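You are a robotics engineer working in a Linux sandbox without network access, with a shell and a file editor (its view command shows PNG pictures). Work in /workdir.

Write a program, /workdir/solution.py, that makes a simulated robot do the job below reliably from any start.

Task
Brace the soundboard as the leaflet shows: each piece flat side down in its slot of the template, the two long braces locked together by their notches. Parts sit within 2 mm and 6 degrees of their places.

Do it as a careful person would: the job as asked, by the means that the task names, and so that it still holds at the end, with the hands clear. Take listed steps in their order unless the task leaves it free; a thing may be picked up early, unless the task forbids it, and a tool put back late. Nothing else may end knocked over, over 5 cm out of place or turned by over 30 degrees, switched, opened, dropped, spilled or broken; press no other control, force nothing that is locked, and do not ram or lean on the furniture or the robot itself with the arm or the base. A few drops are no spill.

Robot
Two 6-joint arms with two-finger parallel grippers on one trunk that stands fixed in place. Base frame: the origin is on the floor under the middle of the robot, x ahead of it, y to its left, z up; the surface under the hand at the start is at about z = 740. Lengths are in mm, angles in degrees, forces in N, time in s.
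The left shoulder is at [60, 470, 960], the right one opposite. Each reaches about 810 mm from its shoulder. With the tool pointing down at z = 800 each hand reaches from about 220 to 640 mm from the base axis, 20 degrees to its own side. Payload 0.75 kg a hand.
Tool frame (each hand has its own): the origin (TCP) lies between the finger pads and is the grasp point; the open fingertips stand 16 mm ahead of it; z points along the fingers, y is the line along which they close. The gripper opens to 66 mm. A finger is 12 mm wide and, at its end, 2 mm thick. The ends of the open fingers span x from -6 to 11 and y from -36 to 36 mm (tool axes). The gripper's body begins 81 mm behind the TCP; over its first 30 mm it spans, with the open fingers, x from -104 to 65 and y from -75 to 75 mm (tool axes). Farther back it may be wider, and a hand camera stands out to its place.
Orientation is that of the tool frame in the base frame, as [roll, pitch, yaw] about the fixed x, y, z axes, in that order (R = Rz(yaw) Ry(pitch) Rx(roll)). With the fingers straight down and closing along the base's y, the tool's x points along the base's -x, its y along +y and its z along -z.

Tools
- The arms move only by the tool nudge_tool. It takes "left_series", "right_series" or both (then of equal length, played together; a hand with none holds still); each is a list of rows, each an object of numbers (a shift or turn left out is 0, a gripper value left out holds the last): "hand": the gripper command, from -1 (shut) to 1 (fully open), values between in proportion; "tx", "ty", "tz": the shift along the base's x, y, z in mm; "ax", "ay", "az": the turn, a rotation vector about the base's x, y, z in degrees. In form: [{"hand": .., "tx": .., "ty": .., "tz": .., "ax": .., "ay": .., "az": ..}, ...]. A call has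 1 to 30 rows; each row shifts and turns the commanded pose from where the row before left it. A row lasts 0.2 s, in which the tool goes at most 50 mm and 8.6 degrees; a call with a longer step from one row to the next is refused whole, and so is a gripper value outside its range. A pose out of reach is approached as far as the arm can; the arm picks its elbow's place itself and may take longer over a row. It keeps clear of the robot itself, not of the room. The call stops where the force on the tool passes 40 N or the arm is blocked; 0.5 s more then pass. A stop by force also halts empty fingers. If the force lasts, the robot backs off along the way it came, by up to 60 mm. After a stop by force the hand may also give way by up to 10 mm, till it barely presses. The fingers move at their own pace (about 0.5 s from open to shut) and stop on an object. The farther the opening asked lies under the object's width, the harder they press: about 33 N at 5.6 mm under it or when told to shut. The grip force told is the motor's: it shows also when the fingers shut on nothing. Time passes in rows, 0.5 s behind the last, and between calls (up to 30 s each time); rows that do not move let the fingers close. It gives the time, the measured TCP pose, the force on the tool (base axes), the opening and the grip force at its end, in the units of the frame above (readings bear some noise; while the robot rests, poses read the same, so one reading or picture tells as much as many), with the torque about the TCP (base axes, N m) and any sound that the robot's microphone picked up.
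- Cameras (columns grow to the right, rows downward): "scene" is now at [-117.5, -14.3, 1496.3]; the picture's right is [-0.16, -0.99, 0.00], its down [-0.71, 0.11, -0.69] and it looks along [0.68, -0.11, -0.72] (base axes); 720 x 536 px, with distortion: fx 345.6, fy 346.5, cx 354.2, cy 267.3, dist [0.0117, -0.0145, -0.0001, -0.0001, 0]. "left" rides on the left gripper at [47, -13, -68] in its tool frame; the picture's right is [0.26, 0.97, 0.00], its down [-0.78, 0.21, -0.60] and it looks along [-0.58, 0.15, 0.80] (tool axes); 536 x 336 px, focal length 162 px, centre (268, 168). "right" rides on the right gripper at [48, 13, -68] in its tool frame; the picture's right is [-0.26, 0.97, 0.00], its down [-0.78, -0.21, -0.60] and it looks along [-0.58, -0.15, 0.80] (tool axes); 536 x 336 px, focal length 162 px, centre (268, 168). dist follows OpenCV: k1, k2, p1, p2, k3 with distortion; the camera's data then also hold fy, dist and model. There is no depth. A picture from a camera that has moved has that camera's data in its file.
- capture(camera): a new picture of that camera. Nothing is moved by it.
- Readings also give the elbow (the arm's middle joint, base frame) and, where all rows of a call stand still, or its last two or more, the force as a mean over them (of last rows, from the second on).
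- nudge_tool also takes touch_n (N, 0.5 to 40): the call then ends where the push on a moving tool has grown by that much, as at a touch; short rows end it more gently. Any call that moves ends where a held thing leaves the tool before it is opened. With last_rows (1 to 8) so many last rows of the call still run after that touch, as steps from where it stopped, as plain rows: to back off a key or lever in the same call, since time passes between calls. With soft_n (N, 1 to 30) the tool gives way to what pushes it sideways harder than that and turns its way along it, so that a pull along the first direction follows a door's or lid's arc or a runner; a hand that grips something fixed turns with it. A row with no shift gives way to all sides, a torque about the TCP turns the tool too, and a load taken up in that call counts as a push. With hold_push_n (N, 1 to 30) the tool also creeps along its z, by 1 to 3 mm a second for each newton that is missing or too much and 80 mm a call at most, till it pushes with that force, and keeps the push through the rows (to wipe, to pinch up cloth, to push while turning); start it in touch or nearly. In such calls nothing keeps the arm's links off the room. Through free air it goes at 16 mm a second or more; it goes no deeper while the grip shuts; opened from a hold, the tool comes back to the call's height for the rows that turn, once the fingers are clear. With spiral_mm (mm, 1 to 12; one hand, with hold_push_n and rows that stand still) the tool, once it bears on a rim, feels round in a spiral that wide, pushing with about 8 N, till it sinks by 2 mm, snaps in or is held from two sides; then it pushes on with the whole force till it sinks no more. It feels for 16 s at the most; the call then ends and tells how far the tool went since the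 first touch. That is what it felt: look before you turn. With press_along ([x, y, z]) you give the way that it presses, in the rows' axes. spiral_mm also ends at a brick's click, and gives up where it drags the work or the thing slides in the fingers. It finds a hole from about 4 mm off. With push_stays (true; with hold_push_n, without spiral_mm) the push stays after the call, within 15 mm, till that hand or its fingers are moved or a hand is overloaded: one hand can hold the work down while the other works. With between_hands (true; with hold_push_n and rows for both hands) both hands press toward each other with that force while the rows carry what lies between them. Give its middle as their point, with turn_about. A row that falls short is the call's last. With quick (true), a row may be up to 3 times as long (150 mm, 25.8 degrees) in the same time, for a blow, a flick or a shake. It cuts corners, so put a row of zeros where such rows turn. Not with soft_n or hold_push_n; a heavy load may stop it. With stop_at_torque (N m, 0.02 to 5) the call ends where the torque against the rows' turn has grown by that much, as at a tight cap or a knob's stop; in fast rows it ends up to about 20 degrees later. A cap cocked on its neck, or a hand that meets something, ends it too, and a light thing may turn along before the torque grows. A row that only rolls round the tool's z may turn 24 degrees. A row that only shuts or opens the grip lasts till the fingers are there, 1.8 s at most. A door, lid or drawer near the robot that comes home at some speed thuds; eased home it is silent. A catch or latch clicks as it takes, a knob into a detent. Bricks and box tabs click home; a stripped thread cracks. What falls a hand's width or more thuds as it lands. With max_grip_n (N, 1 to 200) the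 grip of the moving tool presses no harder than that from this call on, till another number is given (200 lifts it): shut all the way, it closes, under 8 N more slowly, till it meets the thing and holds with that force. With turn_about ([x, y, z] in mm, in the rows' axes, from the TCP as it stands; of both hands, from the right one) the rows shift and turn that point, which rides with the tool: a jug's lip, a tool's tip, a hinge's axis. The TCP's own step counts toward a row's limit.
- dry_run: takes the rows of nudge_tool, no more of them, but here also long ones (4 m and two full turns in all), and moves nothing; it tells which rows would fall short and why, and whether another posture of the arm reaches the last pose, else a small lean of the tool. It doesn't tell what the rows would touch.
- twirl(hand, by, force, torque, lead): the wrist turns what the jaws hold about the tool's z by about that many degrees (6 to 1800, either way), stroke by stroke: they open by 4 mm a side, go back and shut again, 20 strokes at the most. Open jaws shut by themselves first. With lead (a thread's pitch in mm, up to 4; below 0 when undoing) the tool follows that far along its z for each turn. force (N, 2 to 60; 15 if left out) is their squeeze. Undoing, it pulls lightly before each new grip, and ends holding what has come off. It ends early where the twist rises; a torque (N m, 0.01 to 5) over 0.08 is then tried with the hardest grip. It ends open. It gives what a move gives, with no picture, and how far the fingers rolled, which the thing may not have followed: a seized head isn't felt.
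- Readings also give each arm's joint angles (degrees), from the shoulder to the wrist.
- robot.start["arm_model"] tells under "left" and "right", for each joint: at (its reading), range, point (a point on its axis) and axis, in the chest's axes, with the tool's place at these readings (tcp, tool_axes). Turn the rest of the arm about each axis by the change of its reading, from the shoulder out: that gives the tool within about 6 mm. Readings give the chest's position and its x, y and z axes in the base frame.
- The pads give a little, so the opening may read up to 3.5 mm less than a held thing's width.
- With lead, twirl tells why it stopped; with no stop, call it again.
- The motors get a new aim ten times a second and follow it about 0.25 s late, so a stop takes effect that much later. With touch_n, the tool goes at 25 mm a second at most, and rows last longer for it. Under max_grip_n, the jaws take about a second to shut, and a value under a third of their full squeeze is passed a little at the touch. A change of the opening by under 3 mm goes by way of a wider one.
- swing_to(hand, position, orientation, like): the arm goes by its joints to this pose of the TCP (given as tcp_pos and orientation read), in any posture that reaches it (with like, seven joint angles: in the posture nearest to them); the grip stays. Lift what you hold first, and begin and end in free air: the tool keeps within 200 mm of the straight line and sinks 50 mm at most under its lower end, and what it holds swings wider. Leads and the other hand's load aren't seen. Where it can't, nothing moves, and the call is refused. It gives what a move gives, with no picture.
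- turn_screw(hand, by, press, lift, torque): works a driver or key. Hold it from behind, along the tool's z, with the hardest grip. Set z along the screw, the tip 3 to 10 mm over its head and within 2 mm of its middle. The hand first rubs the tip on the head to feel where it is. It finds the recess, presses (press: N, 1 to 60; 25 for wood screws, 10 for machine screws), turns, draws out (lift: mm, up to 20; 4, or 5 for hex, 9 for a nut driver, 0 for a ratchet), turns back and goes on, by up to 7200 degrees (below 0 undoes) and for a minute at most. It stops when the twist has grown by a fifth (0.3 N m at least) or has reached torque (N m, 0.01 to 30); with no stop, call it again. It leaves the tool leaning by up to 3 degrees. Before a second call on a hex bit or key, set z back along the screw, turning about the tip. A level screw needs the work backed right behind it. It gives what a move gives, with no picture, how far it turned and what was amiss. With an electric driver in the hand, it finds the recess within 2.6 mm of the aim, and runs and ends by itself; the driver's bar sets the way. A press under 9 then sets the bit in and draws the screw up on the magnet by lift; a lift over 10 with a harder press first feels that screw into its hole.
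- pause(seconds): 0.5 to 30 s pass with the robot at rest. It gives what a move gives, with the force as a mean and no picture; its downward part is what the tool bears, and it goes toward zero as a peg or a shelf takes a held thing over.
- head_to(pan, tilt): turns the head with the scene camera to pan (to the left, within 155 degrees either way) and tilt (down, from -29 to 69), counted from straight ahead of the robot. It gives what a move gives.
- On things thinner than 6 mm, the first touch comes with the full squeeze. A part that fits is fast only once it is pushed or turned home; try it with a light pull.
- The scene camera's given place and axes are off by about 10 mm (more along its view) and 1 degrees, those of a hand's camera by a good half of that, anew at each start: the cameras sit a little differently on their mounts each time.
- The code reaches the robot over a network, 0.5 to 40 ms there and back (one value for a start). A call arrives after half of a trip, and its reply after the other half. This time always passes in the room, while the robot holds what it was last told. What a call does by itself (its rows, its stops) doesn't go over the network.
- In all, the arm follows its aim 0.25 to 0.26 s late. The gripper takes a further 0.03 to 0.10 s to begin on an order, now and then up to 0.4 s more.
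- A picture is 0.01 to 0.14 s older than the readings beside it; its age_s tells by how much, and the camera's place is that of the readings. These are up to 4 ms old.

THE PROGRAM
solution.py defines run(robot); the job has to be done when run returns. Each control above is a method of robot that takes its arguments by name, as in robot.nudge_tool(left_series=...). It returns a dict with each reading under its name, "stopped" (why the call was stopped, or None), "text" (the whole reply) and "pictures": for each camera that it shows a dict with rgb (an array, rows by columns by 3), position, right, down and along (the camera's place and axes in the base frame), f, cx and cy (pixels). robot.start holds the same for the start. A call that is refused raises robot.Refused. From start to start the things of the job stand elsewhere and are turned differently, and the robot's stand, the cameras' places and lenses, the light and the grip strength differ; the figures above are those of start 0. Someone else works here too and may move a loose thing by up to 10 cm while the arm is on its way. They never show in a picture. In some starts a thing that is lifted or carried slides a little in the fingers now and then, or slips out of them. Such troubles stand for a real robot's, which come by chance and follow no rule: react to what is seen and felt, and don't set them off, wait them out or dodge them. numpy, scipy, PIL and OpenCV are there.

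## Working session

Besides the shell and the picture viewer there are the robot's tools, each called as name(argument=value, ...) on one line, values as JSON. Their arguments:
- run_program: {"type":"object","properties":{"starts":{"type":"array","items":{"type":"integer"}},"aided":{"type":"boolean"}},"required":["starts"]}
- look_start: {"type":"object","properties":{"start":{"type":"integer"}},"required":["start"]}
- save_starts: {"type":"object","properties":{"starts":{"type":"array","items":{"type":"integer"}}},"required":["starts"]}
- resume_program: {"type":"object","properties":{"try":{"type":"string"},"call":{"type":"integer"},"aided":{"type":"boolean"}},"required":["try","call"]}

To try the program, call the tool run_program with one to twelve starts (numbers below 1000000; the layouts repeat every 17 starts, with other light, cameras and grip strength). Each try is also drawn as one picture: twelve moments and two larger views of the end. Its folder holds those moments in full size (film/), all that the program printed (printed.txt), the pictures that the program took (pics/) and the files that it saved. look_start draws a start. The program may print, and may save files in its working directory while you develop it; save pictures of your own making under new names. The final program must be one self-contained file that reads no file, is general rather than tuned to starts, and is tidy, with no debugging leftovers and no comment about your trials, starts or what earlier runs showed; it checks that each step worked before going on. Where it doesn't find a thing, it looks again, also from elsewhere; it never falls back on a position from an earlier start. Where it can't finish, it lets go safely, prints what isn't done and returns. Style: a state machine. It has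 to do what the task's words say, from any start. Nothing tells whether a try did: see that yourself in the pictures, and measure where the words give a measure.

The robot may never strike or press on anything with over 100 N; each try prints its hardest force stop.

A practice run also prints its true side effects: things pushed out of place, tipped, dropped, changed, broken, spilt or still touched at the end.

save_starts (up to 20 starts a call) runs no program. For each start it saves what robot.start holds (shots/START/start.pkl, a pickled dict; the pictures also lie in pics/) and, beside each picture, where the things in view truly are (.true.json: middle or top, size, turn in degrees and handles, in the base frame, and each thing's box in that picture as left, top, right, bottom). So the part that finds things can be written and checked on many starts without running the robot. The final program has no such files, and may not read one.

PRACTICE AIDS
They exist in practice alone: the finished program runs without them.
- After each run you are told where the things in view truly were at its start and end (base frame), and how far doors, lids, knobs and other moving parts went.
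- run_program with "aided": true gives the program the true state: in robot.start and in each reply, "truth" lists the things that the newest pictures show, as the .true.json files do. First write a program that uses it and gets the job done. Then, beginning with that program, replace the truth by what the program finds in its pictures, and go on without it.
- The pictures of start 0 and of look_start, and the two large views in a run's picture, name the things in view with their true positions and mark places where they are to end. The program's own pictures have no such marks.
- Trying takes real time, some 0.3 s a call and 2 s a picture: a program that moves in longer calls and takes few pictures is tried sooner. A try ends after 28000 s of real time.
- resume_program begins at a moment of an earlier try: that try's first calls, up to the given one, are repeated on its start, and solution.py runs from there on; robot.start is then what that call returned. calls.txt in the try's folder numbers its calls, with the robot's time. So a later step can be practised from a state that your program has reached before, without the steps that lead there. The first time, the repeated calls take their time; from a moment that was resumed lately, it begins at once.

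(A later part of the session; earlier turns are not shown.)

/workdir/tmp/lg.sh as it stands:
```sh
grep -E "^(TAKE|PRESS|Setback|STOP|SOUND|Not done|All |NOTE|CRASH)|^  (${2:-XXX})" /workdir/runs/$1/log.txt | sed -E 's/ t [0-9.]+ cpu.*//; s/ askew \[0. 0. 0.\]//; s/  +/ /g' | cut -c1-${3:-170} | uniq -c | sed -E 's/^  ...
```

```bash
cd /workdir && cat tmp/lean.py; cd tmp; python lean.py 018 2>&1 | cut -c1-190 | head -60
```

```text
import re,glob,sys
for f in sorted(glob.glob(f'/workdir/runs/{sys.argv[1]}_start*/log.txt')):
    s=f.split('start')[1].split('/')[0]; out=s+' '; chk=''
    for l in open(f):
        v=lambda l,k=-1:[float(x) for x in re.findall(r'\[([^\]]*)\]',l)[k].split()]
        if 'CHECK' in l: a=v(l); chk=' C(%.1f,%.1f,%.1f r%.0f)'%tuple(a[:4]); continue
        if chk and not l.startswith('  fit'): out+=chk; chk=''
        if l.startswith('NOTE'): out+=re.sub(r'np.float64|[\[\]()]|NOTE|ider|rag| ','',l.strip())
        elif l.startswith('TAKE'): out+='\n   T'+(re.search(r'-> far (\w)',l) or [0,'relay'])[1]+re.search(r'lean (\S+)\.?',l)[1].replace('.0','')+' tilt'+re.search(r'tilt (\d+)',l)[1]
        elif l.startswith('  seen'): a=v(l,0); out+=' se(%.1f,%.1f,%.1f)'%tuple(a[:3])
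        elif l.startswith('  opened'): a=v(l,0); out+=' op(%.1f,%.1f)'%tuple(a[1:3])
        elif l.startswith('PRESS'): out+=' P'
        elif l.startswith('Setback'): out+=' X' if re.search("go in|seated",l) else ' ['+l[9:].strip().replace('the finger brace','')[:26]+']'
    print(out+chk)
36 
   Trelay0 tilt0 C(-1.3,-2.1,2.8 r-0) X P C(-0.4,-3.6,1.5 r-6) X P C(-0.5,-5.3,1.6 r-6) X
   Trelay0 tilt6 C(-0.9,0.5,-0.1 r-0)
   Trelay0 tilt0 se(1.1,0.4,-0.8) C(1.1,0.2,-0.5 r-0)
   Trelay0 tilt0
   Trelay0 tilt0 C(-0.1,-0.4,-0.4 r-0)
   Trelay0 tilt0 se(0.5,-0.3,0.1) C(0.4,-0.1,-0.0 r-1)
   Trelay0 tilt1 se(0.5,0.4,-0.7) C(-0.2,1.0,-0.1 r0)
   Tl-13.5 tilt0 se(-0.7,-0.6,1.1) C(-0.8,-0.4,-0.2 r0) [ isn't where it should be]
   Trelay0 tilt0 se(0.3,-0.3,-0.9) C(0.6,-0.6,-0.3 r-1) [ isn't where it should be]
   Tu0 tilt0 se(1.8,0.0,-0.6) X se(0.6,-0.8,-0.7) C(-0.3,-0.1,-0.0 r1) [ isn't where it should be] [ isn't to be found] [ isn't to be found] [ isn't to be found] [ isn't to be found]
39 
   Trelay0 tilt0 C(0.4,0.4,-0.2 r-0)
   Trelay0 tilt0 se(0.7,0.6,-0.8) C(0.7,0.5,-0.5 r-1)
   Trelay0 tilt0
   Trelay0 tilt1 C(-1.4,-0.2,-0.5 r1)
   Trelay0 tilt1 se(-0.1,0.8,1.8) X se(1.6,0.8,1.4) C(1.2,0.1,0.7 r1)
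   Trelay0 tilt1 se(0.0,-0.1,-1.1) C(-0.1,0.3,-0.1 r0) [ isn't where it should be]
   Tl-13.5 tilt0 se(-0.5,-1.1,1.1) C(-1.2,0.1,-0.5 r-0)
   Trelay0 tilt0 se(-0.1,-0.2,0.5) C(0.2,-0.4,-0.2 r-1)
   Tu0 tilt0 se(1.2,0.3,-0.2) C(0.6,0.9,0.5 r1)
   Trelay0 tilt0 [the fingers missed ]
   Trelay0 tilt1 [something keeps the finger]
   Trelay0 tilt1 se(-1.3,-0.3,-1.1) C(-0.7,-0.4,-0.2 r1)
   Trelay0 tilt0 C(0.5,-0.4,-0.4 r0)
   Trelay0 tilt1 se(-1.0,-0.1,-0.1) C(-0.7,-0.1,0.1 r0)
40 
   Trelay0 tilt12
   Trelay0 tilt0 C(-0.1,0.3,-0.2 r-0)
   Trelay0 tilt0 se(0.3,-0.1,-0.7) C(0.4,-0.4,-0.3 r-1)
   Trelay0 tilt1
   Trelay0 tilt0 C(-1.1,-0.5,1.5 r-1) X P C(0.7,-0.1,-0.3 r0)
   Trelay0 tilt0 se(0.2,0.1,1.1) C(0.2,0.4,0.2 r-1)
   Trelay0 tilt0 se(-0.8,-0.4,-0.1) C(-0.5,-0.8,-0.4 r-0)
   Trelay0 tilt0
   Tl0 tilt0 se(0.7,-0.1,-0.5) C(0.8,-0.4,-0.2 r0)
   Trelay0 tilt0 se(-0.3,0.1,0.0) C(-0.3,0.1,-0.1 r-0)
   Tu-13.5 tilt0 se(1.2,-0.5,-0.2) C(0.8,-0.2,-0.2 r-1)
   Trelay0 tilt0 se(-1.0,-0.0,-0.6) C(-1.0,0.0,-0.3 r0)
   Trelay0 tilt1 C(-0.3,0.0,-0.7 r-0)
   Trelay0 tilt1 se(-0.6,0.4,-0.4) C(-0.8,0.2,-0.1 r-0)
41 
   Trelay0 tilt18 C(-0.4,-0.4,-0.2 r-0)
   Trelay0 tilt1 se(0.7,0.6,-0.6) C(0.5,-0.1,-0.2 r-1)
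   Trelay0 tilt0
   Trelay0 tilt0 C(0.5,-0.2,-0.5 r1)
   Trelay0 tilt0 se(-0.7,-0.1,1.2) C(-0.5,0.3,0.2 r-0) [the short tone bar isn't w]
   Trelay0 tilt0 se(0.9,-0.3,-0.0) C(0.4,-0.7,-0.1 r-0)
   Tl0 tilt0 se(-0.7,-0.1,0.7) C(-0.8,0.2,-0.1 r-1)
   Trelay0 tilt0 se(0.4,-0.1,-0.3) C(0.6,-0.3,0.1 r-1)
   Tu0 tilt1 se(0.4,0.1,0.4) C(0.7,0.6,0.4 r-1)
   Trelay0 tilt1 se(-0.5,0.2,0.2) C(-0.8,0.4,0.0 r-0)
   Trelay0 tilt0 C(0.0,0.1,-0.0 r-0)
   Trelay0 tilt0 se(-0.4,-0.4,-0.1) C(0.4,-0.6,-0.1 r-0)
43 
   Trelay0 tilt14 C(-7.8,6.3,2.7 r-0) X
   Trelay0 tilt0 C(8.2,4.2,2.8 r0) X
   Trelay0 tilt0 C(7.0,3.2,2.8 r0) X
   Trelay0 tilt0 C(9.6,4.8,2.8 r0) X
   Trelay0 tilt0 C(0.5,0.6,-0.3 r-0)
```

```bash
cd /workdir && diff tmp/src_v4/k_skill.py src/k_skill.py | sed -n 1,200p | grep -n -A25 "def run" | head -40; grep -n -A22 "def run" tmp/src_v4/k_skill.py; grep -n -A16 "def let_go" tmp/src_v4/k_skill.py
```

```text
298:    def run(self):
299-        """Whether the piece may be let go."""
300-        if self.shape.thin:
301-            self.lay_thin()
302-        elif self.shape.notch == "down":
303-            self.over_notch()
304-        else:
305-            self.into_corner()
306-            return self.is_in()
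307-        return True
308-
309-
167:def let_go(arm, pose, lean=0.0):
168-    """Open the fingers on a piece that will come to rest at this pose, and withdraw; they make way for one that leans."""
169-    arm.ease()
170-    arm.set_fingers(arm.span + LEAVING_GAP)
171-    arm.load.pose, arm.load = pose, None
172-    if lean:
173-        arm.glide(raised(arm.slid(arm.pose, 0.19 * lean * pose[:3, 1]), 4), pace=2)
174-    arm.rise(22)
175-    arm.set_fingers(FULLY_OPEN)
176-
177-
178-def set_down(rig, arm, pose):
179-    tool = pose @ inverse(arm.hold)
180-    rig.park(rig.other(arm))
181-    rig.travel(arm, raised(tool, 14))
182-    arm.adopt(rig.look(arm))
183-    arm.glide(raised(tool, 6), pace=3, within=1.5)
```

```bash
cd /workdir/tmp && for r in 018 019 020; do echo "#### $r"; python lean.py $r 2>&1 | awk '/^[0-9]+ /{s=$1} /^   T[lu]-?[1-9]/{print s, $0}' | cut -c1-170; done; cat exp6.py | head -60
```

```text
#### 018
36    Tl-13.5 tilt0 se(-0.7,-0.6,1.1) C(-0.8,-0.4,-0.2 r0) [ isn't where it should be]
39    Tl-13.5 tilt0 se(-0.5,-1.1,1.1) C(-1.2,0.1,-0.5 r-0)
40    Tu-13.5 tilt0 se(1.2,-0.5,-0.2) C(0.8,-0.2,-0.2 r-1)
44    Tl-13.5 tilt0 se(-0.8,-0.7,0.7) C(-1.0,0.1,-0.8 r1)
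45    Tl-17 tilt0 se(-1.5,-0.3,0.0) X se(-0.3,-1.1,-2.2) C(0.5,0.3,-0.7 r-1)
46    Tu-13.5 tilt0 se(2.5,1.7,3.1) X se(-1.0,-0.6,0.5) C(-0.7,0.1,-0.2 r-0)
47    Tl13.5 tilt0 se(-0.7,0.5,1.0) C(-0.8,-0.2,0.0 r-0)
48    Tl-29 tilt0 se(-1.9,-0.7,0.9) X se(0.1,-1.2,1.1) C(0.5,0.3,-0.9 r1)
48    Tu-13.5 tilt0 se(1.1,-0.4,0.5) C(0.6,-0.3,-0.2 r-0)
49    Tl-29 tilt0 se(-2.6,0.2,4.3) X se(-0.9,-2.5,3.4) X se(-1.3,-2.8,4.3) X se(-0.4,-2.4,3.2) X
49    Tl29 tilt0 se(-0.9,1.7,2.2) C(-0.7,-0.5,1.2 r-23) X P [the right arm can't reach ] P C(-0.2,-2.3,2.3 r-11) X P [ isn't where it should be] [ isn't where it should b
50    Tl-13.5 tilt0 se(1.1,-1.1,1.4) C(0.5,0.3,-0.6 r-0)
#### 019
100    Tl29 tilt0 se(0.9,1.2,0.7) op(2.7,1.4) C(0.8,1.2,0.6 r21) X P C(0.6,1.1,0.9 r23) X P C(0.6,1.3,1.6 r35) X P C(0.7,1.8,1.9 r41) X
100    Tl29 tilt41 se(1.2,1.2,0.8) op(0.8,0.8) C(0.8,1.2,0.7 r22) X P C(0.6,1.1,1.0 r25) X P C(0.7,1.1,1.0 r24) X
14    Tl-29 tilt0 se(-1.2,-1.1,1.4) op(-3.0,3.0) C(-0.7,-2.3,1.7 r-45) X
14    Tl-29 tilt45 se(-1.0,-1.1,1.7) op(-2.9,3.5) C(-0.7,-2.0,1.6 r-43) X [no hand can bring  to its ]
14    Tl-29 tilt45 se(1.0,-1.4,3.0) op(-2.3,3.2) C(-0.7,-1.6,0.9 r-26) X P C(-0.5,-0.4,-0.2 r0)
15    Tl-29 tilt0 se(-0.9,-0.8,1.6) op(-1.8,1.0) C(-0.8,-1.4,1.2 r-32) X P C(-0.6,-3.1,2.0 r-51) X
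15    Tl-29 tilt51 se(-0.9,-1.7,0.6) op(-2.8,1.7) C(-0.7,-1.3,0.8 r-24) X P C(-0.8,-0.4,-0.3 r1)
15    Tu-26 tilt0 se(0.4,-0.6,2.1) op(-2.9,3.4) C(0.6,-0.2,-0.2 r-0)
31    Tl-29 tilt0 se(-1.2,-1.6,0.1) op(-3.0,2.7) C(-0.9,-0.1,-0.5 r-0)
31    Tu-26 tilt0 se(0.8,-0.9,0.7) op(-4.1,3.4) C(0.7,-0.1,-0.2 r-0)
32    Tl-29 tilt0 se(-1.0,-1.2,0.6) op(-1.6,0.4) C(-0.8,-1.3,0.7 r-22) X P C(-0.7,-0.2,-0.1 r1) [ isn't where it should be]
32    Tu-26 tilt0 [the fingers missed ] [no hand can bring  to its ]
32    Tu-26 tilt0 se(1.1,-1.2,0.6) op(-3.2,1.4) C(0.8,-0.2,-0.2 r-0)
48    Tl-29 tilt0 se(-0.9,-1.6,0.7) op(-4.6,3.7) C(-0.8,-1.5,0.8 r-25) X P C(-0.6,-1.3,1.1 r-26) X P C(-0.6,-2.3,1.6 r-36) X P C(-0.7,-3.0,1.2 r-45) X
48    Tl-29 tilt45 se(-1.1,-1.5,0.5) op(-4.5,3.5) C(-0.8,-1.4,1.0 r-28) X P C(-0.6,-1.3,1.6 r-35) X P C(-0.7,-1.7,1.2 r-32) X
49    Tl-26 tilt0 se(-2.1,0.5,5.3) X se(0.7,-1.1,1.4) op(-3.9,3.5) C(0.7,-1.1,0.6 r-19) X P C(0.8,-0.4,-0.0 r0)
49    Tu26 tilt0 se(-2.7,0.6,2.4) X se(0.2,2.3,1.7) op(7.8,4.7) C(-0.0,3.1,2.1 r51) X
49    Tu26 tilt51 se(0.7,0.7,1.4) op(1.6,1.6) C(0.6,0.1,-0.4 r1)
65    Tl-29 tilt0 se(-1.2,-1.3,0.5) op(-5.0,3.9) C(-0.7,-2.1,1.6 r-42) X [no hand can bring  to its ] [no hand can bring  to its ] [no hand can bring  to its ]
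66    Tl-26 tilt0 se(-1.2,-0.8,0.6) op(-1.9,1.3) C(-0.6,-1.1,0.5 r-19) X P C(-0.7,-0.0,-0.4 r1)
66    Tu-26 tilt0 se(3.1,2.7,3.3) X se(-0.9,-1.6,1.0) op(-3.0,3.5) C(0.3,-0.5,-0.3 r-1)
82    Tl-29 tilt0 se(-0.9,-1.3,0.6) op(-3.4,4.1) C(-0.7,-1.1,0.6 r-19) X P C(-0.5,0.3,-0.2 r1)
82    Tu-26 tilt0 se(1.4,-1.4,0.4) op(-4.2,3.2) C(0.8,-0.9,0.8 r-20) X P C(0.8,-0.3,-0.4 r0)
83    Tl-29 tilt0 se(-0.8,-1.1,1.4) op(-4.2,4.3) C(-0.8,-1.3,1.1 r-30) X P C(-0.7,-1.4,1.5 r-35) X P C(-0.7,-1.6,1.6 r-39) X
83    Tl-29 tilt39 se(-0.9,-1.2,1.6) op(-3.7,4.3) C(-0.8,-1.6,1.1 r-30) X P C(-0.7,-1.3,1.7 r-36) X P C(-0.7,-2.2,2.0 r-46) X
83    Tl-29 tilt46 se(-0.9,-1.0,1.0) op(-2.1,1.9) C(-0.8,-1.3,1.2 r-32) X
99    Tl-29 tilt1 se(-0.9,-1.1,1.0) op(-3.9,4.2) C(-0.8,-1.3,0.6 r-21) X P C(-0.7,-0.4,-0.4 r1)
99    Tu-26 tilt0 se(1.2,-1.3,0.5) op(-3.6,3.0) C(0.8,-0.2,-0.3 r-0)
#### 020
119    Tl-13.5 tilt0 se(-2.7,0.9,4.8) X [ isn't where it should be] se(1.1,0.2,5.1) X se(1.4,-2.2,4.2) X op(1.4,0.8)
119    Tl-13.5 tilt0 se(-0.6,-0.9,1.2) op(2.7,0.2) C(-1.3,6.4,2.7 r1) X
119    Tl-13.5 tilt1 se(-0.9,-0.6,0.8) op(-2.3,2.4) C(-0.3,-0.9,-0.7 r1)
121    Tl-13.5 tilt0 se(-0.7,-0.6,0.8) op(0.9,0.4) C(-0.2,-1.8,1.9 r-42) X
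121    Tl13.5 tilt42 se(0.9,0.5,0.6) op(-3.2,-0.9) C(-2.2,-6.4,2.9 r10) [ isn't where it should be]
121    Tl-13.5 tilt1 [the fingers missed ] [ isn't where it should be] [ isn't to be found] [ isn't to be found] [ isn't to be found] [ isn't to be found] [ isn't to be f
122    Tl-13.5 tilt0 se(-0.6,-1.3,1.1) op(2.9,-0.1) C(1.4,3.3,2.5 r-26) [ isn't where it should be] [ isn't to be found] [ isn't to be found] [the right arm stopped in r]
123    Tl-13.5 tilt0 se(-0.1,-1.1,1.8) op(1.7,1.8) C(0.5,-1.7,0.5 r-14) [ isn't where it should be] [ isn't to be found] [ isn't to be found] [ isn't to be found] [ isn't
125    Tu-13.5 tilt0 se(0.7,-0.4,0.5) op(1.7,0.4) C(-0.2,-1.2,1.4 r-34) X
125    Tu-13.5 tilt34 se(-0.6,-0.3,0.6) op(5.2,-1.9) C(2.7,1.5,-0.1 r-20) [ isn't where it should be] [ isn't to be found] [ isn't to be found] [ isn't to be found] [ isn
127    Tu-13.5 tilt0 se(0.4,-0.7,0.4) op(2.1,-0.2) C(-0.1,-1.5,1.5 r-39) X
127    Tu-13.5 tilt39 [the right arm can't reach ] se(-0.8,-0.1,0.5) op(0.2,2.2) C(-0.8,-0.0,0.2 r0)
128    Tl-13.5 tilt0 se(-0.4,-0.7,1.7) op(3.6,0.5) C(0.9,-0.2,0.3 r-12) [ isn't where it should be] [ isn't to be found] [ isn't to be found] [ isn't to be found] [ isn't
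129    Tl-13.5 tilt0 se(-1.2,-0.5,0.3) op(2.1,-1.3) C(0.1,-2.4,1.9 r-45) X
129    Tl13.5 tilt45 se(1.1,0.7,0.6) op(-3.9,-1.9) C(2.3,-6.0,3.2 r3) [ isn't where it should be]
129    Tl-13.5 tilt9 [something keeps the finger]
129    Tl-13.5 tilt9 se(-3.5,0.3,3.3) X se(-1.9,-0.1,5.0) X se(-5.0,-0.3,5.7) X [ isn't where it should be] op(-0.2,3.7)
129    Tl-13.5 tilt1 se(4.5,0.2,4.1) X se(1.9,-0.0,6.8) X se(-4.2,0.4,8.3) X se(2.2,-0.3,8.6) X op(1.0,4.5)
129    Tl13.5 tilt1 se(2.6,0.1,1.8) X se(-1.9,0.2,1.5) op(0.5,1.6) C(-4.0,2.0,-0.3 r9) X P [ isn't where it should be]
129    Tl13.5 tilt1 se(1.0,1.3,9.2) X se(-2.0,1.1,6.5) X se(5.8,-5.3,2.0) X op(-0.8,-2.2)
131    Tu-13.5 tilt0 se(1.0,-0.6,0.4) op(1.1,0.5) C(0.5,-1.6,1.7 r-39) X
131    Tu-13.5 tilt39 se(1.0,-0.3,0.5) op(1.7,-0.7) C(0.8,-1.7,1.6 r-40) X
131    Tu-13.5 tilt40 se(7.5,3.5,3.5) X se(-0.4,-0.4,0.4) op(0.3,0.5) C(-0.3,0.4,0.1 r0)
133    Tl29 tilt0 se(1.7,1.2,3.4) op(0.6,4.4) C(0.9,0.6,-0.7 r-0)
133    Tu-13.5 tilt0 se(1.4,-0.5,0.3) op(1.6,-0.3) C(-0.4,-0.3,0.0 r0)
134    Tl29 tilt0 se(1.7,0.5,2.4) op(0.0,2.2) C(0.4,1.5,1.1 r32) X
134    Tl29 tilt32 se(0.9,1.5,3.9) X se(-0.0,1.0,1.9) op(0.7,2.2) C(-0.6,1.2,0.8 r22) X P C(-0.8,0.2,0.2 r-0)
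134    Tu-13.5 tilt0 se(1.4,-0.5,0.6) op(1.6,0.5) C(0.3,-0.8,0.7 r-16) X P C(0.7,-0.3,-0.2 r-0)

LAST_LEANS = (26, 29, 32)
_run = run
def run(robot):
    r = np.random.default_rng(int(robot.start["pictures"]["scene"]["rgb"].sum()))
    WIDER[0] = r.choice([0, .25]); DRAG[0] = r.choice([0, .5])
    print("NOTE wider", WIDER, "drag", DRAG)
    _run(robot)
Job.review = Job.finish
MOST_EFFORT = 7
```

```bash
cd /workdir && grep -n -A16 "^def let_go" runs/019_start99/solution.py; grep -n -A18 "^def press_home" runs/019_start99/solution.py; grep -h NOTE runs/019_start*/log.txt -H | sed -E 's/np.float64//g; s/runs.019_//; s/.log.txt:NOTE//' | tr '\n' ';'; echo; for s in 133 134; do grep -E "^  (flat|seen|opened|slid|touch|drawn)|^TAKE|^PRESS|CHECK" runs/020_start$s/log.txt | sed -n '/TAKE finger/,$p' | sed -E 's/  +/ /g; s/ t [0-9.]+ cpu.*//' | cut -c1-130 | head -$((s==133?8:34)); done
```

```text
1805:def let_go(arm, pose, lean=0.0):
1806-    """Open the fingers on a piece that will come to rest at this pose, and withdraw; they leave one that leans more room."""
1807-    arm.ease()
1808-    debug("eased", arm.rig, arm, pose)
1809-    arm.set_fingers(arm.span + LEAVING_GAP + abs(lean) * WIDER[0])
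1810-    debug("opened", arm.rig, arm, pose)
1811-    arm.load.pose, arm.load = pose, None
1812-    if lean:
1813-        arm.glide(arm.pose @ shift(z=-12), pace=2)
1814-    arm.rise(22)
1815-    arm.set_fingers(FULLY_OPEN)
1816-
1817-
1818-def set_down(rig, arm, pose):
1819-    tool = pose @ inverse(arm.hold)
1820-    rig.park(rig.other(arm))
1821-    rig.travel(arm, raised(tool, 14))
1829:def press_home(rig, piece, goal, arm, touch):
1830-    """Bear on a piece that is nearly in its slot with the shut fingertips, and draw it the rest of the way."""
1831-    come_over(rig, piece, arm, touch.tool)
1832-    tool = piece.pose @ touch.tool
1833-    step = (apply(goal, touch.spot) - apply(piece.pose, touch.spot)) * [1, 1, 0]
1834-    if abs(misfit(piece.shape, piece.pose, goal)[3]) > 5 and not piece.shape.thin:
1835-        step -= (1 - DRAG[0]) * (step @ goal[:3, 1]) * goal[:3, 1] + (step @ goal[:3, 0]) * goal[:3, 0]
1836-    arm.set_fingers(0)
1837-    arm.glide(raised(tool, 5), pace=4, within=1)
1838-    arm.press([(tool, NO_FORCE, 6), (tool, 2.5 * DOWN, 3)])
1839-    debug("touch", rig, arm, tool)
1840-    if norm(step) > 0.6:
1841-        arm.slide(tool, arm.astray(tool) * [1, 1, 0] + step + 0.8 * unit(step), unit(step), 2.5 * DOWN)
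1842-    arm.press([(arm.pushing[0], 7 * DOWN, 4)])
1843-    debug("drawn", rig, arm, tool)
1844-    arm.ease()
1845-    arm.rise(22)
1846-    arm.set_fingers(FULLY_OPEN)
1847-
--
2223:def press_home(rig, piece, goal, arm, touch):
2224-    print("PRESS", piece.kind, arm.side, touch.spot, offset(goal, piece.pose), "call", NCALL[0])
2225-    return _press_home(rig, piece, goal, arm, touch)
2226-def run(robot):
2227-    try: Job(Spy(robot)).run()
2228-    except Exception:
2229-        import traceback; print("CRASH", traceback.format_exc()); raise
2230-    finally: pickle.dump(LOG, open("log.pkl", "wb")); print("cpu %.0f wall %.0f" % (time.process_time(), time.time() - T0))
2231-
2232-LAST_LEANS = (26, 29, 32)
2233-_run = run
2234-def run(robot):
2235-    r = np.random.default_rng(int(robot.start["pictures"]["scene"]["rgb"].sum()))
2236-    WIDER[0] = r.choice([0, .25]); DRAG[0] = r.choice([0, .5])
2237-    print("NOTE wider", WIDER, "drag", DRAG)
2238-    _run(robot)
2239-Job.review = Job.finish
2240-MOST_EFFORT = 7
start100 wider [(0.0)] drag [(0.0)];start14 wider [(0.0)] drag [(0.5)];start15 wider [(0.0)] drag [(0.5)];start31 wider [(0.0)] drag [(0.0)];start32 wider [(0.0)] drag [(0.0)];start48 wider [(0.25)] drag [(0.0)];start49 wider [(0.25)] drag [(0.0)];start65 wider [(0.25)] drag [(0.5)];start66 wider [(0.0)] drag [(0.5)];start82 wider [(0.25)] drag [(0.5)];start83 wider [(0.25)] drag [(0.0)];start99 wider [(0.25)] drag [(0.5)];
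TAKE finger brace [ 639.5 -319.3 740.2] yaw -7 tilt 0 right along 0 heading 0 pitch 10 open 20 askew [0. 0. 0.] -> far lower finge
 slid 6.0 [-2.03 0.32 4.34 28.79 4.08 0.9 ] F [10.4 8.9 8.8] open 5.9 call 356
 slid 6.0 [ 1.13 0.94 4.15 28.86 3.64 1.33] F [-2.6 7.2 7.1] open 5.9 call 361
 flat [ 2.01 1.04 3.36 29.1 -0.36 -0.16] F [ 3.6 3.7 11.1] open 5.8 call 362
 seen [ 1.72 1.19 3.4 28.98 -1.35 -0.4 ] F [ 3.6 3.7 11.1] open 5.8 call 364
 slid 7.5 [ 1.35 1.16 3.5 29.06 0.02 0.03] F [-3.4 -1.6 5.1] open 5.8 call 370
 opened [ 1.8 0.62 4.44 29.16 0.01 0.03] F [ 3.9 6.3 10.1] open 11.0 call 371
 CHECK finger brace side 1.0 [-0.96 -0.9 -0.46 -0.4 ] blur 0.60 share 1.00 2 [ 0.95 0.63 -0.68 -0.49 -0.65 -0.08]
TAKE finger brace [ 664. -334.1 740.2] yaw -2 tilt 0 right along 0 heading 0 pitch 20 open 20 askew [0. 0. 0.] -> far lower finger
 slid 6.0 [-3.83 0.44 1.83 28.88 4.03 1.24] F [12.7 11.5 6.5] open 5.9 call 359
 slid 3.5 [ 1.39 1.38 1.77 28.95 3.76 1.12] F [-0.5 5.7 4.7] open 5.9 call 362
 flat [ 1.96 1.42 0.65 29.27 -0.07 -0.28] F [11.6 9.8 7.2] open 5.9 call 363
 seen [ 1.74 0.54 2.39 29.48 1. -0.11] F [11.6 9.8 7.2] open 5.9 call 365
 slid 3.5 [ 1.17 0.83 2.5 29.35 0.24 -0.42] F [2.5 2.4 3.9] open 5.9 call 368
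 opened [ 1.25 0.02 2.18 29.01 0.01 -0.34] F [-5.4 -3.3 5. ] open 11.5 call 369
 CHECK finger brace side 0.6 [0.26 0.5 1.81 2.05] blur 0.77 share 0.61 2 [ 0.61 -0.12 1.16 12.84 0.33 0.12]
 CHECK finger brace side 2.0 [-2.09 -0.59 1.08 2.58] blur 0.48 share 0.65 3 [ 0.52 1.24 0.24 26.88 2.12 0.41]
 CHECK finger brace side 2.4 [-1.17 -0.45 2.55 3.27] blur 0.38 share 0.85 4 [ 0.43 1.5 1.05 32.09 1.14 0.56]
TAKE finger brace [599. -55.2 756.1] yaw -45 tilt 32 right along 0 heading 0 pitch 10 open 20 askew [0. 0. 0.] -> far lower finger
 slid 11.0 [-4.48 0.88 4.54 28.73 3.76 1.34] F [16.1 12.4 7.2] open 5.8 call 409
 slid 6.0 [ 0.6 2.01 4.07 28.8 3.56 1.49] F [-4.2 5.9 5. ] open 5.8 call 414
 flat [ 1.45 1.91 2.92 29.27 -0.38 -0.2 ] F [4.1 3.6 8.8] open 5.8 call 415
 seen [ 0.94 1.51 3.89 29.37 0.44 0.01] F [4.1 3.6 8.8] open 5.8 call 417
 slid 3.5 [ 2.93 0.04 4.04 28.43 -3.98 -0.77] F [-4.6 -2.9 6.2] open 5.9 call 432
 slid 6.0 [-0.47 -0.5 3.39 28.96 -3.64 -1.5 ] F [11.3 0.4 8.4] open 5.9 call 437
 flat [-1.05 1.14 1.81 29.6 0.09 0.04] F [4.7 4.1 7.1] open 5.9 call 438
 seen [-0.01 0.96 1.85 29.46 -1.11 -0.38] F [4.7 4.1 7.1] open 5.9 call 440
 slid 4.5 [-0.11 0.99 1.89 29.02 0.01 0.09] F [-5.1 -2.1 7.3] open 5.9 call 444
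 opened [-0.03 0.7 2.16 29.22 -0.02 0.01] F [4.8 5.2 8.5] open 11.3 call 445
 CHECK finger brace side 1.3 [-0.51 -0.09 1.86 2.28] blur 0.66 share 0.99 2 [-0.62 0.99 0.89 19.79 0.6 0.24]
 CHECK finger brace side 1.5 [-0.64 -0.3 1.88 2.22] blur 0.37 share 0.99 3 [-0.64 1.14 0.79 21.12 0.5 0.29]
 CHECK finger brace side 1.6 [-0.66 -0.4 1.91 2.17] blur 0.33 share 1.00 4 [-0.63 1.22 0.76 21.52 0.41 0.32]
PRESS finger brace right [-1.16 0. 11. ] [-0.63 1.22 0.76 21.52 0.41 0.32] call 456
 touch [ 0.94 0.06 0.4 0.07 -0.04 0.19] F [-5.4 -4.9 8.4] open 0.0 call 463
 slid 2.5 [-2.77 0.26 2.03 0. -1.33 -0.18] F [1.9 1.3 5.4] open 0.0 call 465
 drawn [-2.83 0.14 2.26 0.03 -0.93 -0.25] F [-6.5 -4.7 11.7] open 0.0 call 466
 CHECK finger brace side 0.5 [-0.67 -0.59 -0.42 -0.34] blur 1.73 share 1.00 2 [-0.48 0.47 -0.51 -0.66 -0.32 -0.19]
 CHECK finger brace side 0.9 [-0.2 -0.16 0.16 0.2 ] blur 1.11 share 1.00 3 [-0.87 0.54 0. -0.31 -0.47 -0.24]
 CHECK finger brace side 0.8 [0.2 0.2 0.22 0.22] blur 0.58 share 1.00 4 [-0.75 0.21 0.21 -0.04 0.03 0.22]
TAKE finger brace [ 607.1 -427.5 740.1] yaw 107 tilt 0 right along 0 heading 180 pitch 10 open 20 askew [0. 0. 0.] -> near lower f
 slid 3.5 [ 2.59 -0.08 2.67 13.57 -3.63 -0.61] F [ 2.6 -3.5 7.2] open 5.9 call 498
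 slid 3.5 [-0.41 -0.2 2.06 13.5 -3. -0.38] F [-0.9 0.8 8. ] open 5.9 call 501
```

```bash
cd /workdir && grep -H "^STOP" runs/01[5-9]_start*/log.txt runs/020_start*/log.txt | cut -c1-140 | sed 's/runs.//; s/.log.txt//'; grep -H "^SOUND" runs/0*/log.txt | cut -c1-200 | head; grep -c "^TAKE" runs/01[589]_start*/log.txt runs/020_start*/log.txt | awk -F: '{s+=$2} END{print s}'
```

```text
015_start11:STOP 331 nudge_tool stopped in row 6 (right hand): the held thing left the tool; the commanded pose is now the meas
017_start15:STOP 144 nudge_tool stopped in row 4 (right hand): the held thing left the tool; the commanded pose is now the meas
018_start49:STOP 174 nudge_tool stopped in row 8 (left hand): the held thing left the tool; the commanded pose is now the measu
020_start122:STOP 777 nudge_tool stopped in row 30 (right hand): the force on the tool passed its limit at 40 N (the readings a
020_start122:STOP 1145 nudge_tool stopped in row 4 (right hand): the force on the tool passed its limit at 40 N (the readings a
020_start129:STOP 172 nudge_tool stopped in row 3 (right hand): the held thing left the tool; the commanded pose is now the mea
020_start131:STOP 618 nudge_tool stopped in row 1 (right hand): the force on the tool passed its limit at 40 N (the readings ar
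020_start131:STOP 637 nudge_tool stopped in row 1 (right hand): the force on the tool passed its limit at 40 N (the readings ar
403
```

```bash
cd /workdir && cat src/h_bench.py; sed -n 1,60p src/d_template.py
```

```text
# ----------------------------------------------------------------------------
# The bench: what stands on it, and how high
# ----------------------------------------------------------------------------

REST_HEIGHT = 14.0
TALL = 1200.0
LEAFLET_SLOPE = 1.8


class Ground:
    """A map of heights about the template. What no view shows as bare bench counts as a low thing."""

    CELL = 2.0

    def __init__(self, template, scene, first_scene):
        x, y = template.pose[:2, 3]
        self.area = (x - 400, x + 440, y - 800, y + 800)
        self.xs, self.ys = lattice(self.area, self.CELL)
        local = apply(inverse(template.pose), self.points(0))
        self.bare = self.within(local, (-550, 550, -150, 150), 0) & (abs(local[..., 0]) > 290)
        self.bare, seen = self.shows_bench(scene)
        self.board = self.within(local, BOARD_BOX, 1)
        wide = ndimage.binary_opening(self.bare, iterations=4)
        near, left, right = self.xs[wide].min(), self.ys[wide].max(), self.ys[wide].min()
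        self.bench = (self.xs > near) & (self.ys < left) & (self.ys > right)
        self.fixed = np.where(self.board, BOARD_Z, BENCH_Z)
        self.fixed[self.painted(apply(template.pose, outline(90)[0]))] = FLOOR_Z + SLOT_DEPTH
        self.slots = np.any([self.painted(apply(template.slot(name), np.array(
            [[-1, -1, 0], [1, -1, 0], [1, 1, 0], [-1, 1, 0]]) * [length / 2, width / 2, 0]))
            for name, (*_, length, width) in SLOTS.items()], 0)
        self.slots |= np.hypot(local[..., 0] - SOUND_HOLE[0], local[..., 1]) < SOUND_HOLE[1] + 2
        self.floor = self.fixed - SLOT_DEPTH * self.slots
        pixels = scene.project(self.points(self.fixed))
        change = np.log(blurred(scene.raw, 0.8) + 20) - np.log(blurred(first_scene.raw, 0.8) + 20)
        change = abs(sample(change - np.median(change, (0, 1)), pixels)).max(-1)
        self.changed = self.board & (change > 0.1) & scene.sees(pixels)
        things = self.bench & seen & ~self.bare & ~self.within(local, BOARD_BOX, 12)
        bulky = ndimage.binary_dilation(ndimage.binary_opening(things, np.ones((21, 21))), iterations=2) & things
        labels = ndimage.label(bulky)[0]
        self.upright = bulky & np.isin(labels, labels[-30:])
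        for label in np.unique(labels[self.upright]):
            self.fixed = np.maximum(self.fixed, self.leaning(labels == label))
        self.fixed[self.ys < right - 25] = TALL
        self.fixed[self.ys > left + 60] = BENCH_Z + 120

    def leaning(self, hidden):
        """The heights of a thing that hides these cells and leans back from its foot, as the leaflet does."""
        columns = np.flatnonzero(hidden.any(0))
        middle = columns[len(columns) // 5:len(columns) - len(columns) // 5]
        slant, foot = np.polyfit(self.ys[0, middle], self.xs[hidden.argmax(0)[middle], 0], 1)
        behind, aside = self.xs - slant * self.ys - foot, self.ys + slant * self.xs
        ends = aside[hidden & (behind < 25)]
        over = (behind > -4) & (aside > ends.min() - 4) & (aside < ends.max() + 4)
        return np.where(over, np.minimum(BENCH_Z + 20 + LEAFLET_SLOPE * behind, TALL), BENCH_Z)

    def points(self, z):
        return np.dstack([self.xs, self.ys, 0 * self.xs + z])

    @staticmethod
    def within(points, area, margin):
        x, y = points[..., 0], points[..., 1]
        return (x > area[0] - margin) & (x < area[1] + margin) & (y > area[2] - margin) & (y < area[3] + margin)

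    def shows_bench(self, view):
        """Which cells have the colour of those that are taken for bare, and which cells show at all."""
        pixels = view.project(self.points(BENCH_Z + 1))
        seen, rgb = view.sees(pixels), sample(blurred(view.raw, 0.8), pixels)
        warmth = (rgb[..., 0] + 1) / (rgb[..., 1] + 1)
        known = warmth[seen & self.bare]
        return seen & (warmth < (1.16 * np.percentile(known, 30) if len(known) > 200 else 0)), seen

    def carve(self, view):
        self.bare |= self.shows_bench(view)[0] & (np.hypot(self.xs - view.eye[0], self.ys - view.eye[1]) < 250)

    def cells(self, points):
        cells = np.round((points[..., :2] - [self.area[0], self.area[2]]) / self.CELL).astype(int)
        return tuple(np.clip(cells[..., axis], 0, self.xs.shape[axis] - 1) for axis in (0, 1))

    def painted(self, corners):
        mask = np.zeros(self.xs.shape, np.uint8)
        cv2.fillPoly(mask, [np.int32(np.stack(self.cells(corners)[::-1], -1))], 1)
        return mask > 0

    def cluttered(self):
        return self.bench & ~self.bare & ~self.board & ~ndimage.binary_dilation(self.upright, iterations=3)

    def about(self, point, radius):
        """Places round a point, at the height of what is under it."""
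        places = self.points(self.fixed[self.cells(point)])[::2, ::2].reshape(-1, 3)
        return places[np.linalg.norm(places[:, :2] - point[:2], axis=1) < radius]

    def places(self):
        """Where the middle of a loose piece may be."""
        cells = ndimage.binary_dilation(self.cluttered() | self.changed, iterations=2)
        return self.points(self.fixed)[cells & self.bench & (self.fixed < BENCH_Z + 20)]


class Relief:
    """The heights of what is known, and of what may be there, with these pieces standing about."""

    def __init__(self, ground, pieces):
        self.ground, self.known = ground, ground.fixed.copy()
        for piece in pieces:
            points = apply(piece.pose, piece.shape.skin)
            np.maximum.at(self.known, ground.cells(points), points[:, 2])
        self.likely = np.maximum(self.known, BENCH_Z + REST_HEIGHT * ground.cluttered())
        self.near = ndimage.maximum_filter(self.likely, 11)

    def over(self, heights, points):
        """How far each point is above these heights."""
        return points[:, 2] - heights[self.ground.cells(points)]


def stances(kind):
    """How a piece may lie on the bench or, if it is thin, on the rest."""
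    if kind == "flat neck brace":
        return [np.eye(4), shift(z=REST_HEIGHT)]
    if kind != "bridge plate":
        return [np.eye(4)]
    return ([shift(z=z) for z in (0, 6, REST_HEIGHT)] + [shift(z=10) @ turn("y", tilt) for tilt in (-14, 14)]
            + [shift(z=abs(tilt) / 4) @ turn("x", tilt) for tilt in (-45, -22, 22, 45)])


def survey(scene, kinds, places):
    """The pieces of these kinds that show in the scene. Long ones go first, and leave their places to no other."""
    found = []
    for kind in sorted(set(kinds), key=lambda kind: (kind == "bridge plate", -SHAPES[kind].length, kind)):
        shape, wanted = SHAPES[kind], kinds.count(kind)
        for pose, merit in candidates(shape, [scene], places, stances(kind)[:2], wanted + 2) if len(places) else []:
            if wanted and merit > 0.45 and (abs(apply(inverse(pose), places)[:, :2]) < 4).all(1).any():
                found.append(Piece(kind, pose))
                places = beside(found[-1], places)
                wanted -= 1
    return found


def beside(piece, places):
    return places[(abs(apply(inverse(piece.pose), places)[:, :2]) > piece.shape.high[:2] + 7).any(1)]


def heaps(places):
    """The places in clusters of a hand's size at most, the largest first."""
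    places = places[(np.round(places[:, :2] / Ground.CELL) % 2 == 0).all(1)]
    while len(places):
        tree = cKDTree(places)
        crowds = tree.query_ball_point(places, 20, return_length=True)
        if crowds.max() < 15:
            return
        middle = places[np.argmax(crowds * tree.query_ball_point(places, 80, return_length=True))]
        near = np.linalg.norm(places - middle, axis=1) < 110
        yield places[near]
        places = places[~near]


# ----------------------------------------------------------------------------
# The template. Its frame lies on the floor of the slots where the long braces
# cross; x runs to the neck.
# ----------------------------------------------------------------------------

BENCH_Z = 740.0
BOARD_Z = 752.0
FLOOR_Z = 755.0
SLOT_DEPTH, SLOT_PLAY = 2.8, 0.5
BOARD_BOX = (-258.0, 208.0, -165.0, 165.0)
NOTCH_AT = 26.0
SOUND_HOLE = (70.0, 43.85)
OUTLINE = (202.0, 203.2, 201.4, 191.7, 172.3, 147.2, 119.7, 98.2, 95.0,
           108.1, 134.6, 164.7, 188.3, 204.0, 213.6, 216.4, 214.8, 213.4)
OUTLINE_ANGLES = (0, 13.21, 22.97, 31.17, 38.35, 45.28, 53.32, 66.88, 83.93,
                  99.46, 111.34, 120.0, 127.98, 136.2, 144.96, 155.11, 168.48, 180)

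# name: kind of piece, x, y, turn, length, width; in the leaflet's order
SLOTS = {
    "bridge plate": ("bridge plate", -75.1, 0.0, 90, 85.1, 33.1),
    "notched long brace": ("notched long brace", -18.45, -18.45, 45, 293.5, 8.9),
    "lapped long brace": ("lapped long brace", -18.45, 18.45, -45, 293.5, 8.9),
    "long tone bar": ("long tone bar", -134.0, -13.0, 74, 197.5, 8.9),
    "short tone bar": ("short tone bar", -177.7, 17.0, 74, 141.6, 8.9),
    "far lower finger brace": ("finger brace", -11.0, 59.0, 45, 45.3, 7.9),
    "near lower finger brace": ("finger brace", -11.0, -59.0, -45, 45.3, 7.9),
    "far upper finger brace": ("finger brace", 93.0, 53.0, 0, 45.3, 7.9),
    "near upper finger brace": ("finger brace", 93.0, -53.0, 0, 45.3, 7.9),
    "flat neck brace": ("flat neck brace", 157.0, 0.0, 90, 121.1, 19.0),
    "thick cross bar": ("thick cross bar", 128.0, 0.0, 90, 171.3, 11.9),
}
ORANGE = np.array([160.0, 95.0, 55.0])


def slot_pose(name):
    return flat_pose(*SLOTS[name][1:3], 0, SLOTS[name][3])


def outline(count):
    """Points round the template's edge, and the outward normals there."""
    curve = CubicSpline(np.array(OUTLINE_ANGLES) * DEG, OUTLINE, bc_type="clamped")
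    angle = np.linspace(-np.pi, np.pi, count, endpoint=False)
    radius, slope = curve(abs(angle))[:, None], (curve(abs(angle), 1) * np.sign(angle))[:, None]
    out = np.c_[np.cos(angle), np.sin(angle), 0 * angle]
    round_ = np.c_[-np.sin(angle), np.cos(angle), 0 * angle]
    return radius * out - [20, 0, 0], unit(radius * out - slope * round_)


def template_edges():
    """Points where dark meets orange, the normals into the orange, its width, and the slots' names."""
    parts = [(*outline(360), 6.0, "")]
    angle = np.linspace(0, 2 * np.pi, 80, endpoint=False)
    ring = np.c_[np.cos(angle), np.sin(angle), 0 * angle]
    parts.append((ring * SOUND_HOLE[1] + [SOUND_HOLE[0], 0, 0], -ring, 4.0, ""))
    for name, (_, _, _, _, length, width) in SLOTS.items():
        pose = slot_pose(name)
        along = np.linspace(2.5 - length / 2, length / 2 - 2.5, int(length / 4))
        if "long brace" in name:
            along = along[abs(along - NOTCH_AT) > 8]
        across = np.linspace(2.5 - width / 2, width / 2 - 2.5, max(3, int(width / 3)))
```

```bash
cd /workdir && for r in 015_start11 017_start15 018_start49 020_start129; do echo "== $r"; grep -B4 -A7 "^STOP.*left the tool" runs/$r/log.txt | sed -E 's/  +/ /g; s/sd \[[^]]*\]//; s/ t [0-9.]+ cpu.*//' | cut -c1-140; done
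```

```text
== 015_start11
Setback: the finger brace isn't seated
TAKE finger brace [ 589.9 -108. 756.2] yaw 135 tilt 8 right along 0 heading 180 pitch 28 open 25 askew [-16. 1. -9.] -> far lower finger bra
 fit058 finger brace [ 1.17 0.12 0.07 0.41 2.99 -0.05]  hits [30, 58, 58, 53, 53] [30, 58, 58, 58, 53] share 0.98 strain 4 [1, 1, 1, 1, 1]
 grasp [-0.01 0.08 -0.17 0.14 0.03 0.04] F [-11. -9.7 2.8] open 25.1 call 329
STOP 331 nudge_tool stopped in row 6 (right hand): the held thing left the tool; the commanded pose is now the measured one
Setback: the right arm stopped in row 6 (right hand): the held thing left the tool; the commanded pose is now the measured one
 fit059 finger brace [ 1.41 -0.59 -0.38 0.3 -0.06 -0.2 ]  hits [57] [58] share 0.98 strain 1 [0]
TAKE finger brace [ 628.2 -586.9 739.6] yaw 11 tilt 0 right along 0 heading 0 pitch 10 open 20 askew [0. 0. 0.] -> far lower finger brace le
 fit060 finger brace [ 0.33 -0.09 -0.48 -0.18 0.03 0.16]  hits [57, 58] [58, 58] share 0.99 strain 2 [0, 0]
 grasp [-0.38 0.09 -0.28 0.29 -0.02 -0.09] F [-5.7 1.1 0.5] open 19.8 call 350
 fit061 finger brace [-0.07 0.14 0.48 -0.17 0.72 -0.02]  hits [16] [17] share 0.94 strain 1 [1]
 fit062 finger brace [ 0.25 0.1 0.1 -0.19 0.08 -0. ]  hits [17, 10] [17, 10] share 1.00 strain 1 [1, 1]
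== 017_start15
TAKE finger brace [608. -50.7 756.4] yaw 135 tilt 36 right along -8 heading 180 pitch 20 open 31 askew [ 6. -5. -34.] -> far lower finger br
 fit016 finger brace [-0.04 -0.3 -0.05 -1.42 -0.37 0.18]  hits [19, 50, 58, 58, 56] [19, 58, 58, 58, 58] share 0.96 strain 3 [1, 1, 1, 1, 1]
 grasp [-1.96 1.79 -1.83 0.1 -0.37 0.05] F [ -8.9 -10.1 7.4] open 30.9 call 140
Setback: the fingers missed the finger brace
STOP 144 nudge_tool stopped in row 4 (right hand): the held thing left the tool; the commanded pose is now the measured one
Setback: the right arm stopped in row 4 (right hand): the held thing left the tool; the commanded pose is now the measured one
 fit017 finger brace [ 0.95 -2.3 -0.31 0.03 -0.02 0.82]  hits [19] [58] share 0.33 strain 2 [1]
Setback: the finger brace isn't where it should be
 fit018 finger brace [ 1.81 -0. 0.05 -0.12 -0.01 -0.76]  hits [58] [58] share 1.00 strain 0 [0]
TAKE finger brace [ 610.3 -499.8 740. ] yaw 14 tilt 0 right along -8 heading 0 pitch 10 open 20 askew [0. 0. 0.] -> far lower finger brace l
 fit019 finger brace [ 0.22 -0.15 0.01 -0.07 0.01 0.09]  hits [58, 58] [58, 58] share 1.00 strain 0 [0, 0]
 grasp [-0.06 0.07 -0.05 0.11 0.04 0.09] F [ 5.1 0.3 -2.9] open 19.5 call 166
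== 018_start49
 fit024 bridge plate [-0.21 1.75 -2.47 20.06 2.57 1.09]  hits [110, 112, 112] [116, 116, 116] share 0.96 strain 10 [1, 1, 1]
TAKE bridge plate [441.4 45.6 757.9] yaw 90 tilt 0 left along 0 heading 180 pitch 20 open 45 askew [0. 0. 0.] -> bridge plate lean 0 call 16
 fit025 bridge plate [ 0.01 -0.03 0.03 -0.16 -0.04 -0.02]  hits [110, 112, 112, 108] [116, 116, 116, 116] share 0.95 strain 6 [1, 1, 1, 1]
 grasp [ 0.05 0.51 0.01 -0.11 0.11 -0.04] F [-1.5 2.2 -1.6] open 44.7 call 171
STOP 174 nudge_tool stopped in row 8 (left hand): the held thing left the tool; the commanded pose is now the measured one
Setback: the left arm stopped in row 8 (left hand): the held thing left the tool; the commanded pose is now the measured one
 fit026 bridge plate [ 0.32 0.99 0.92 1.7 -1.24 1.75]  hits [99, 99, 109] [100, 101, 116] share 0.97 strain 5 [1, 1, 1]
 fit027 bridge plate [ 0.08 0.04 0.02 1.84 -0.36 0.78]  hits [99, 99, 109] [100, 101, 116] share 0.97 strain 5 [1, 1, 1]
 fit028 bridge plate [ 0.96 0.49 0.51 1.26 -0.21 1.02]  hits [99, 99, 109] [100, 101, 116] share 0.97 strain 5 [1, 1, 1]
 fit029 bridge plate [ 1.02 7.5 -6.37 61.49 1.63 -0.72]  hits [99, 99, 109] [100, 101, 116] share 0.97 strain 70 [1, 1, 1]
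TAKE bridge plate [444.6 45.6 758.1] yaw 90 tilt 0 left along 0 heading 180 pitch 20 open 45 askew [0. 0. 0.] -> bridge plate lean 0 call 18
 fit030 bridge plate [-0.05 -0.16 -0.13 0.04 -0.06 0.07]  hits [99, 99, 109, 108] [100, 101, 116, 116] share 0.96 strain 12 [1, 1, 1, 1]
== 020_start129
 fit025 bridge plate [-1.47 0.1 1.33 1.15 0.83 0.16]  hits [74, 45] [82, 78] share 0.74 strain 7 [1, 1]
 hover [ 2.29 1.3 18.3 3.71 -16.25 -0.42] F [ 2.2 3.3 -3.5] open 30.9 call 166
 landed [ 1.23 -0.04 8.8 3.53 -16.16 -0.38] F [ 0.3 -1.2 2.3] open 30.9 call 167
 slid 4.5 [ 0.41 -0.71 7.96 3.29 -15.76 -0.09] F [3.2 8.4 1.9] open 30.9 call 171
STOP 172 nudge_tool stopped in row 3 (right hand): the held thing left the tool; the commanded pose is now the measured one
Setback: the right arm stopped in row 3 (right hand): the held thing left the tool; the commanded pose is now the measured one
 fit026 bridge plate [ 0.09 0.51 0.3 0.17 -0.38 0.24]  hits [114, 110, 116] [116, 110, 116] share 0.99 strain 3 [1, 1, 1]
 fit027 bridge plate [-0.44 0.11 -0.25 -0.58 -0.1 0. ]  hits [114, 110, 116] [116, 110, 116] share 0.99 strain 3 [1, 1, 1]
 fit028 bridge plate [-0.46 -0.45 -0.5 -0.11 0.11 -0.15]  hits [114, 110, 116] [116, 110, 116] share 0.99 strain 3 [1, 1, 1]
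 fit029 bridge plate [-12.52 -10.13 -10.8 -38.19 4.23 1. ]  hits [114, 110, 116] [116, 110, 116] share 0.99 strain 50 [1, 1, 1]
TAKE bridge plate [503.6 -44.9 757.9] yaw 177 tilt 0 right along -10 heading 180 pitch 20 open 45 askew [0. 0. 0.] -> bridge plate lean 0 ca
 fit030 bridge plate [ 0.01 -0.01 0.01 -0.05 0.02 0. ]  hits [114, 110, 116, 116] [116, 110, 116, 116] share 1.00 strain 3 [1, 1, 1, 1]
```

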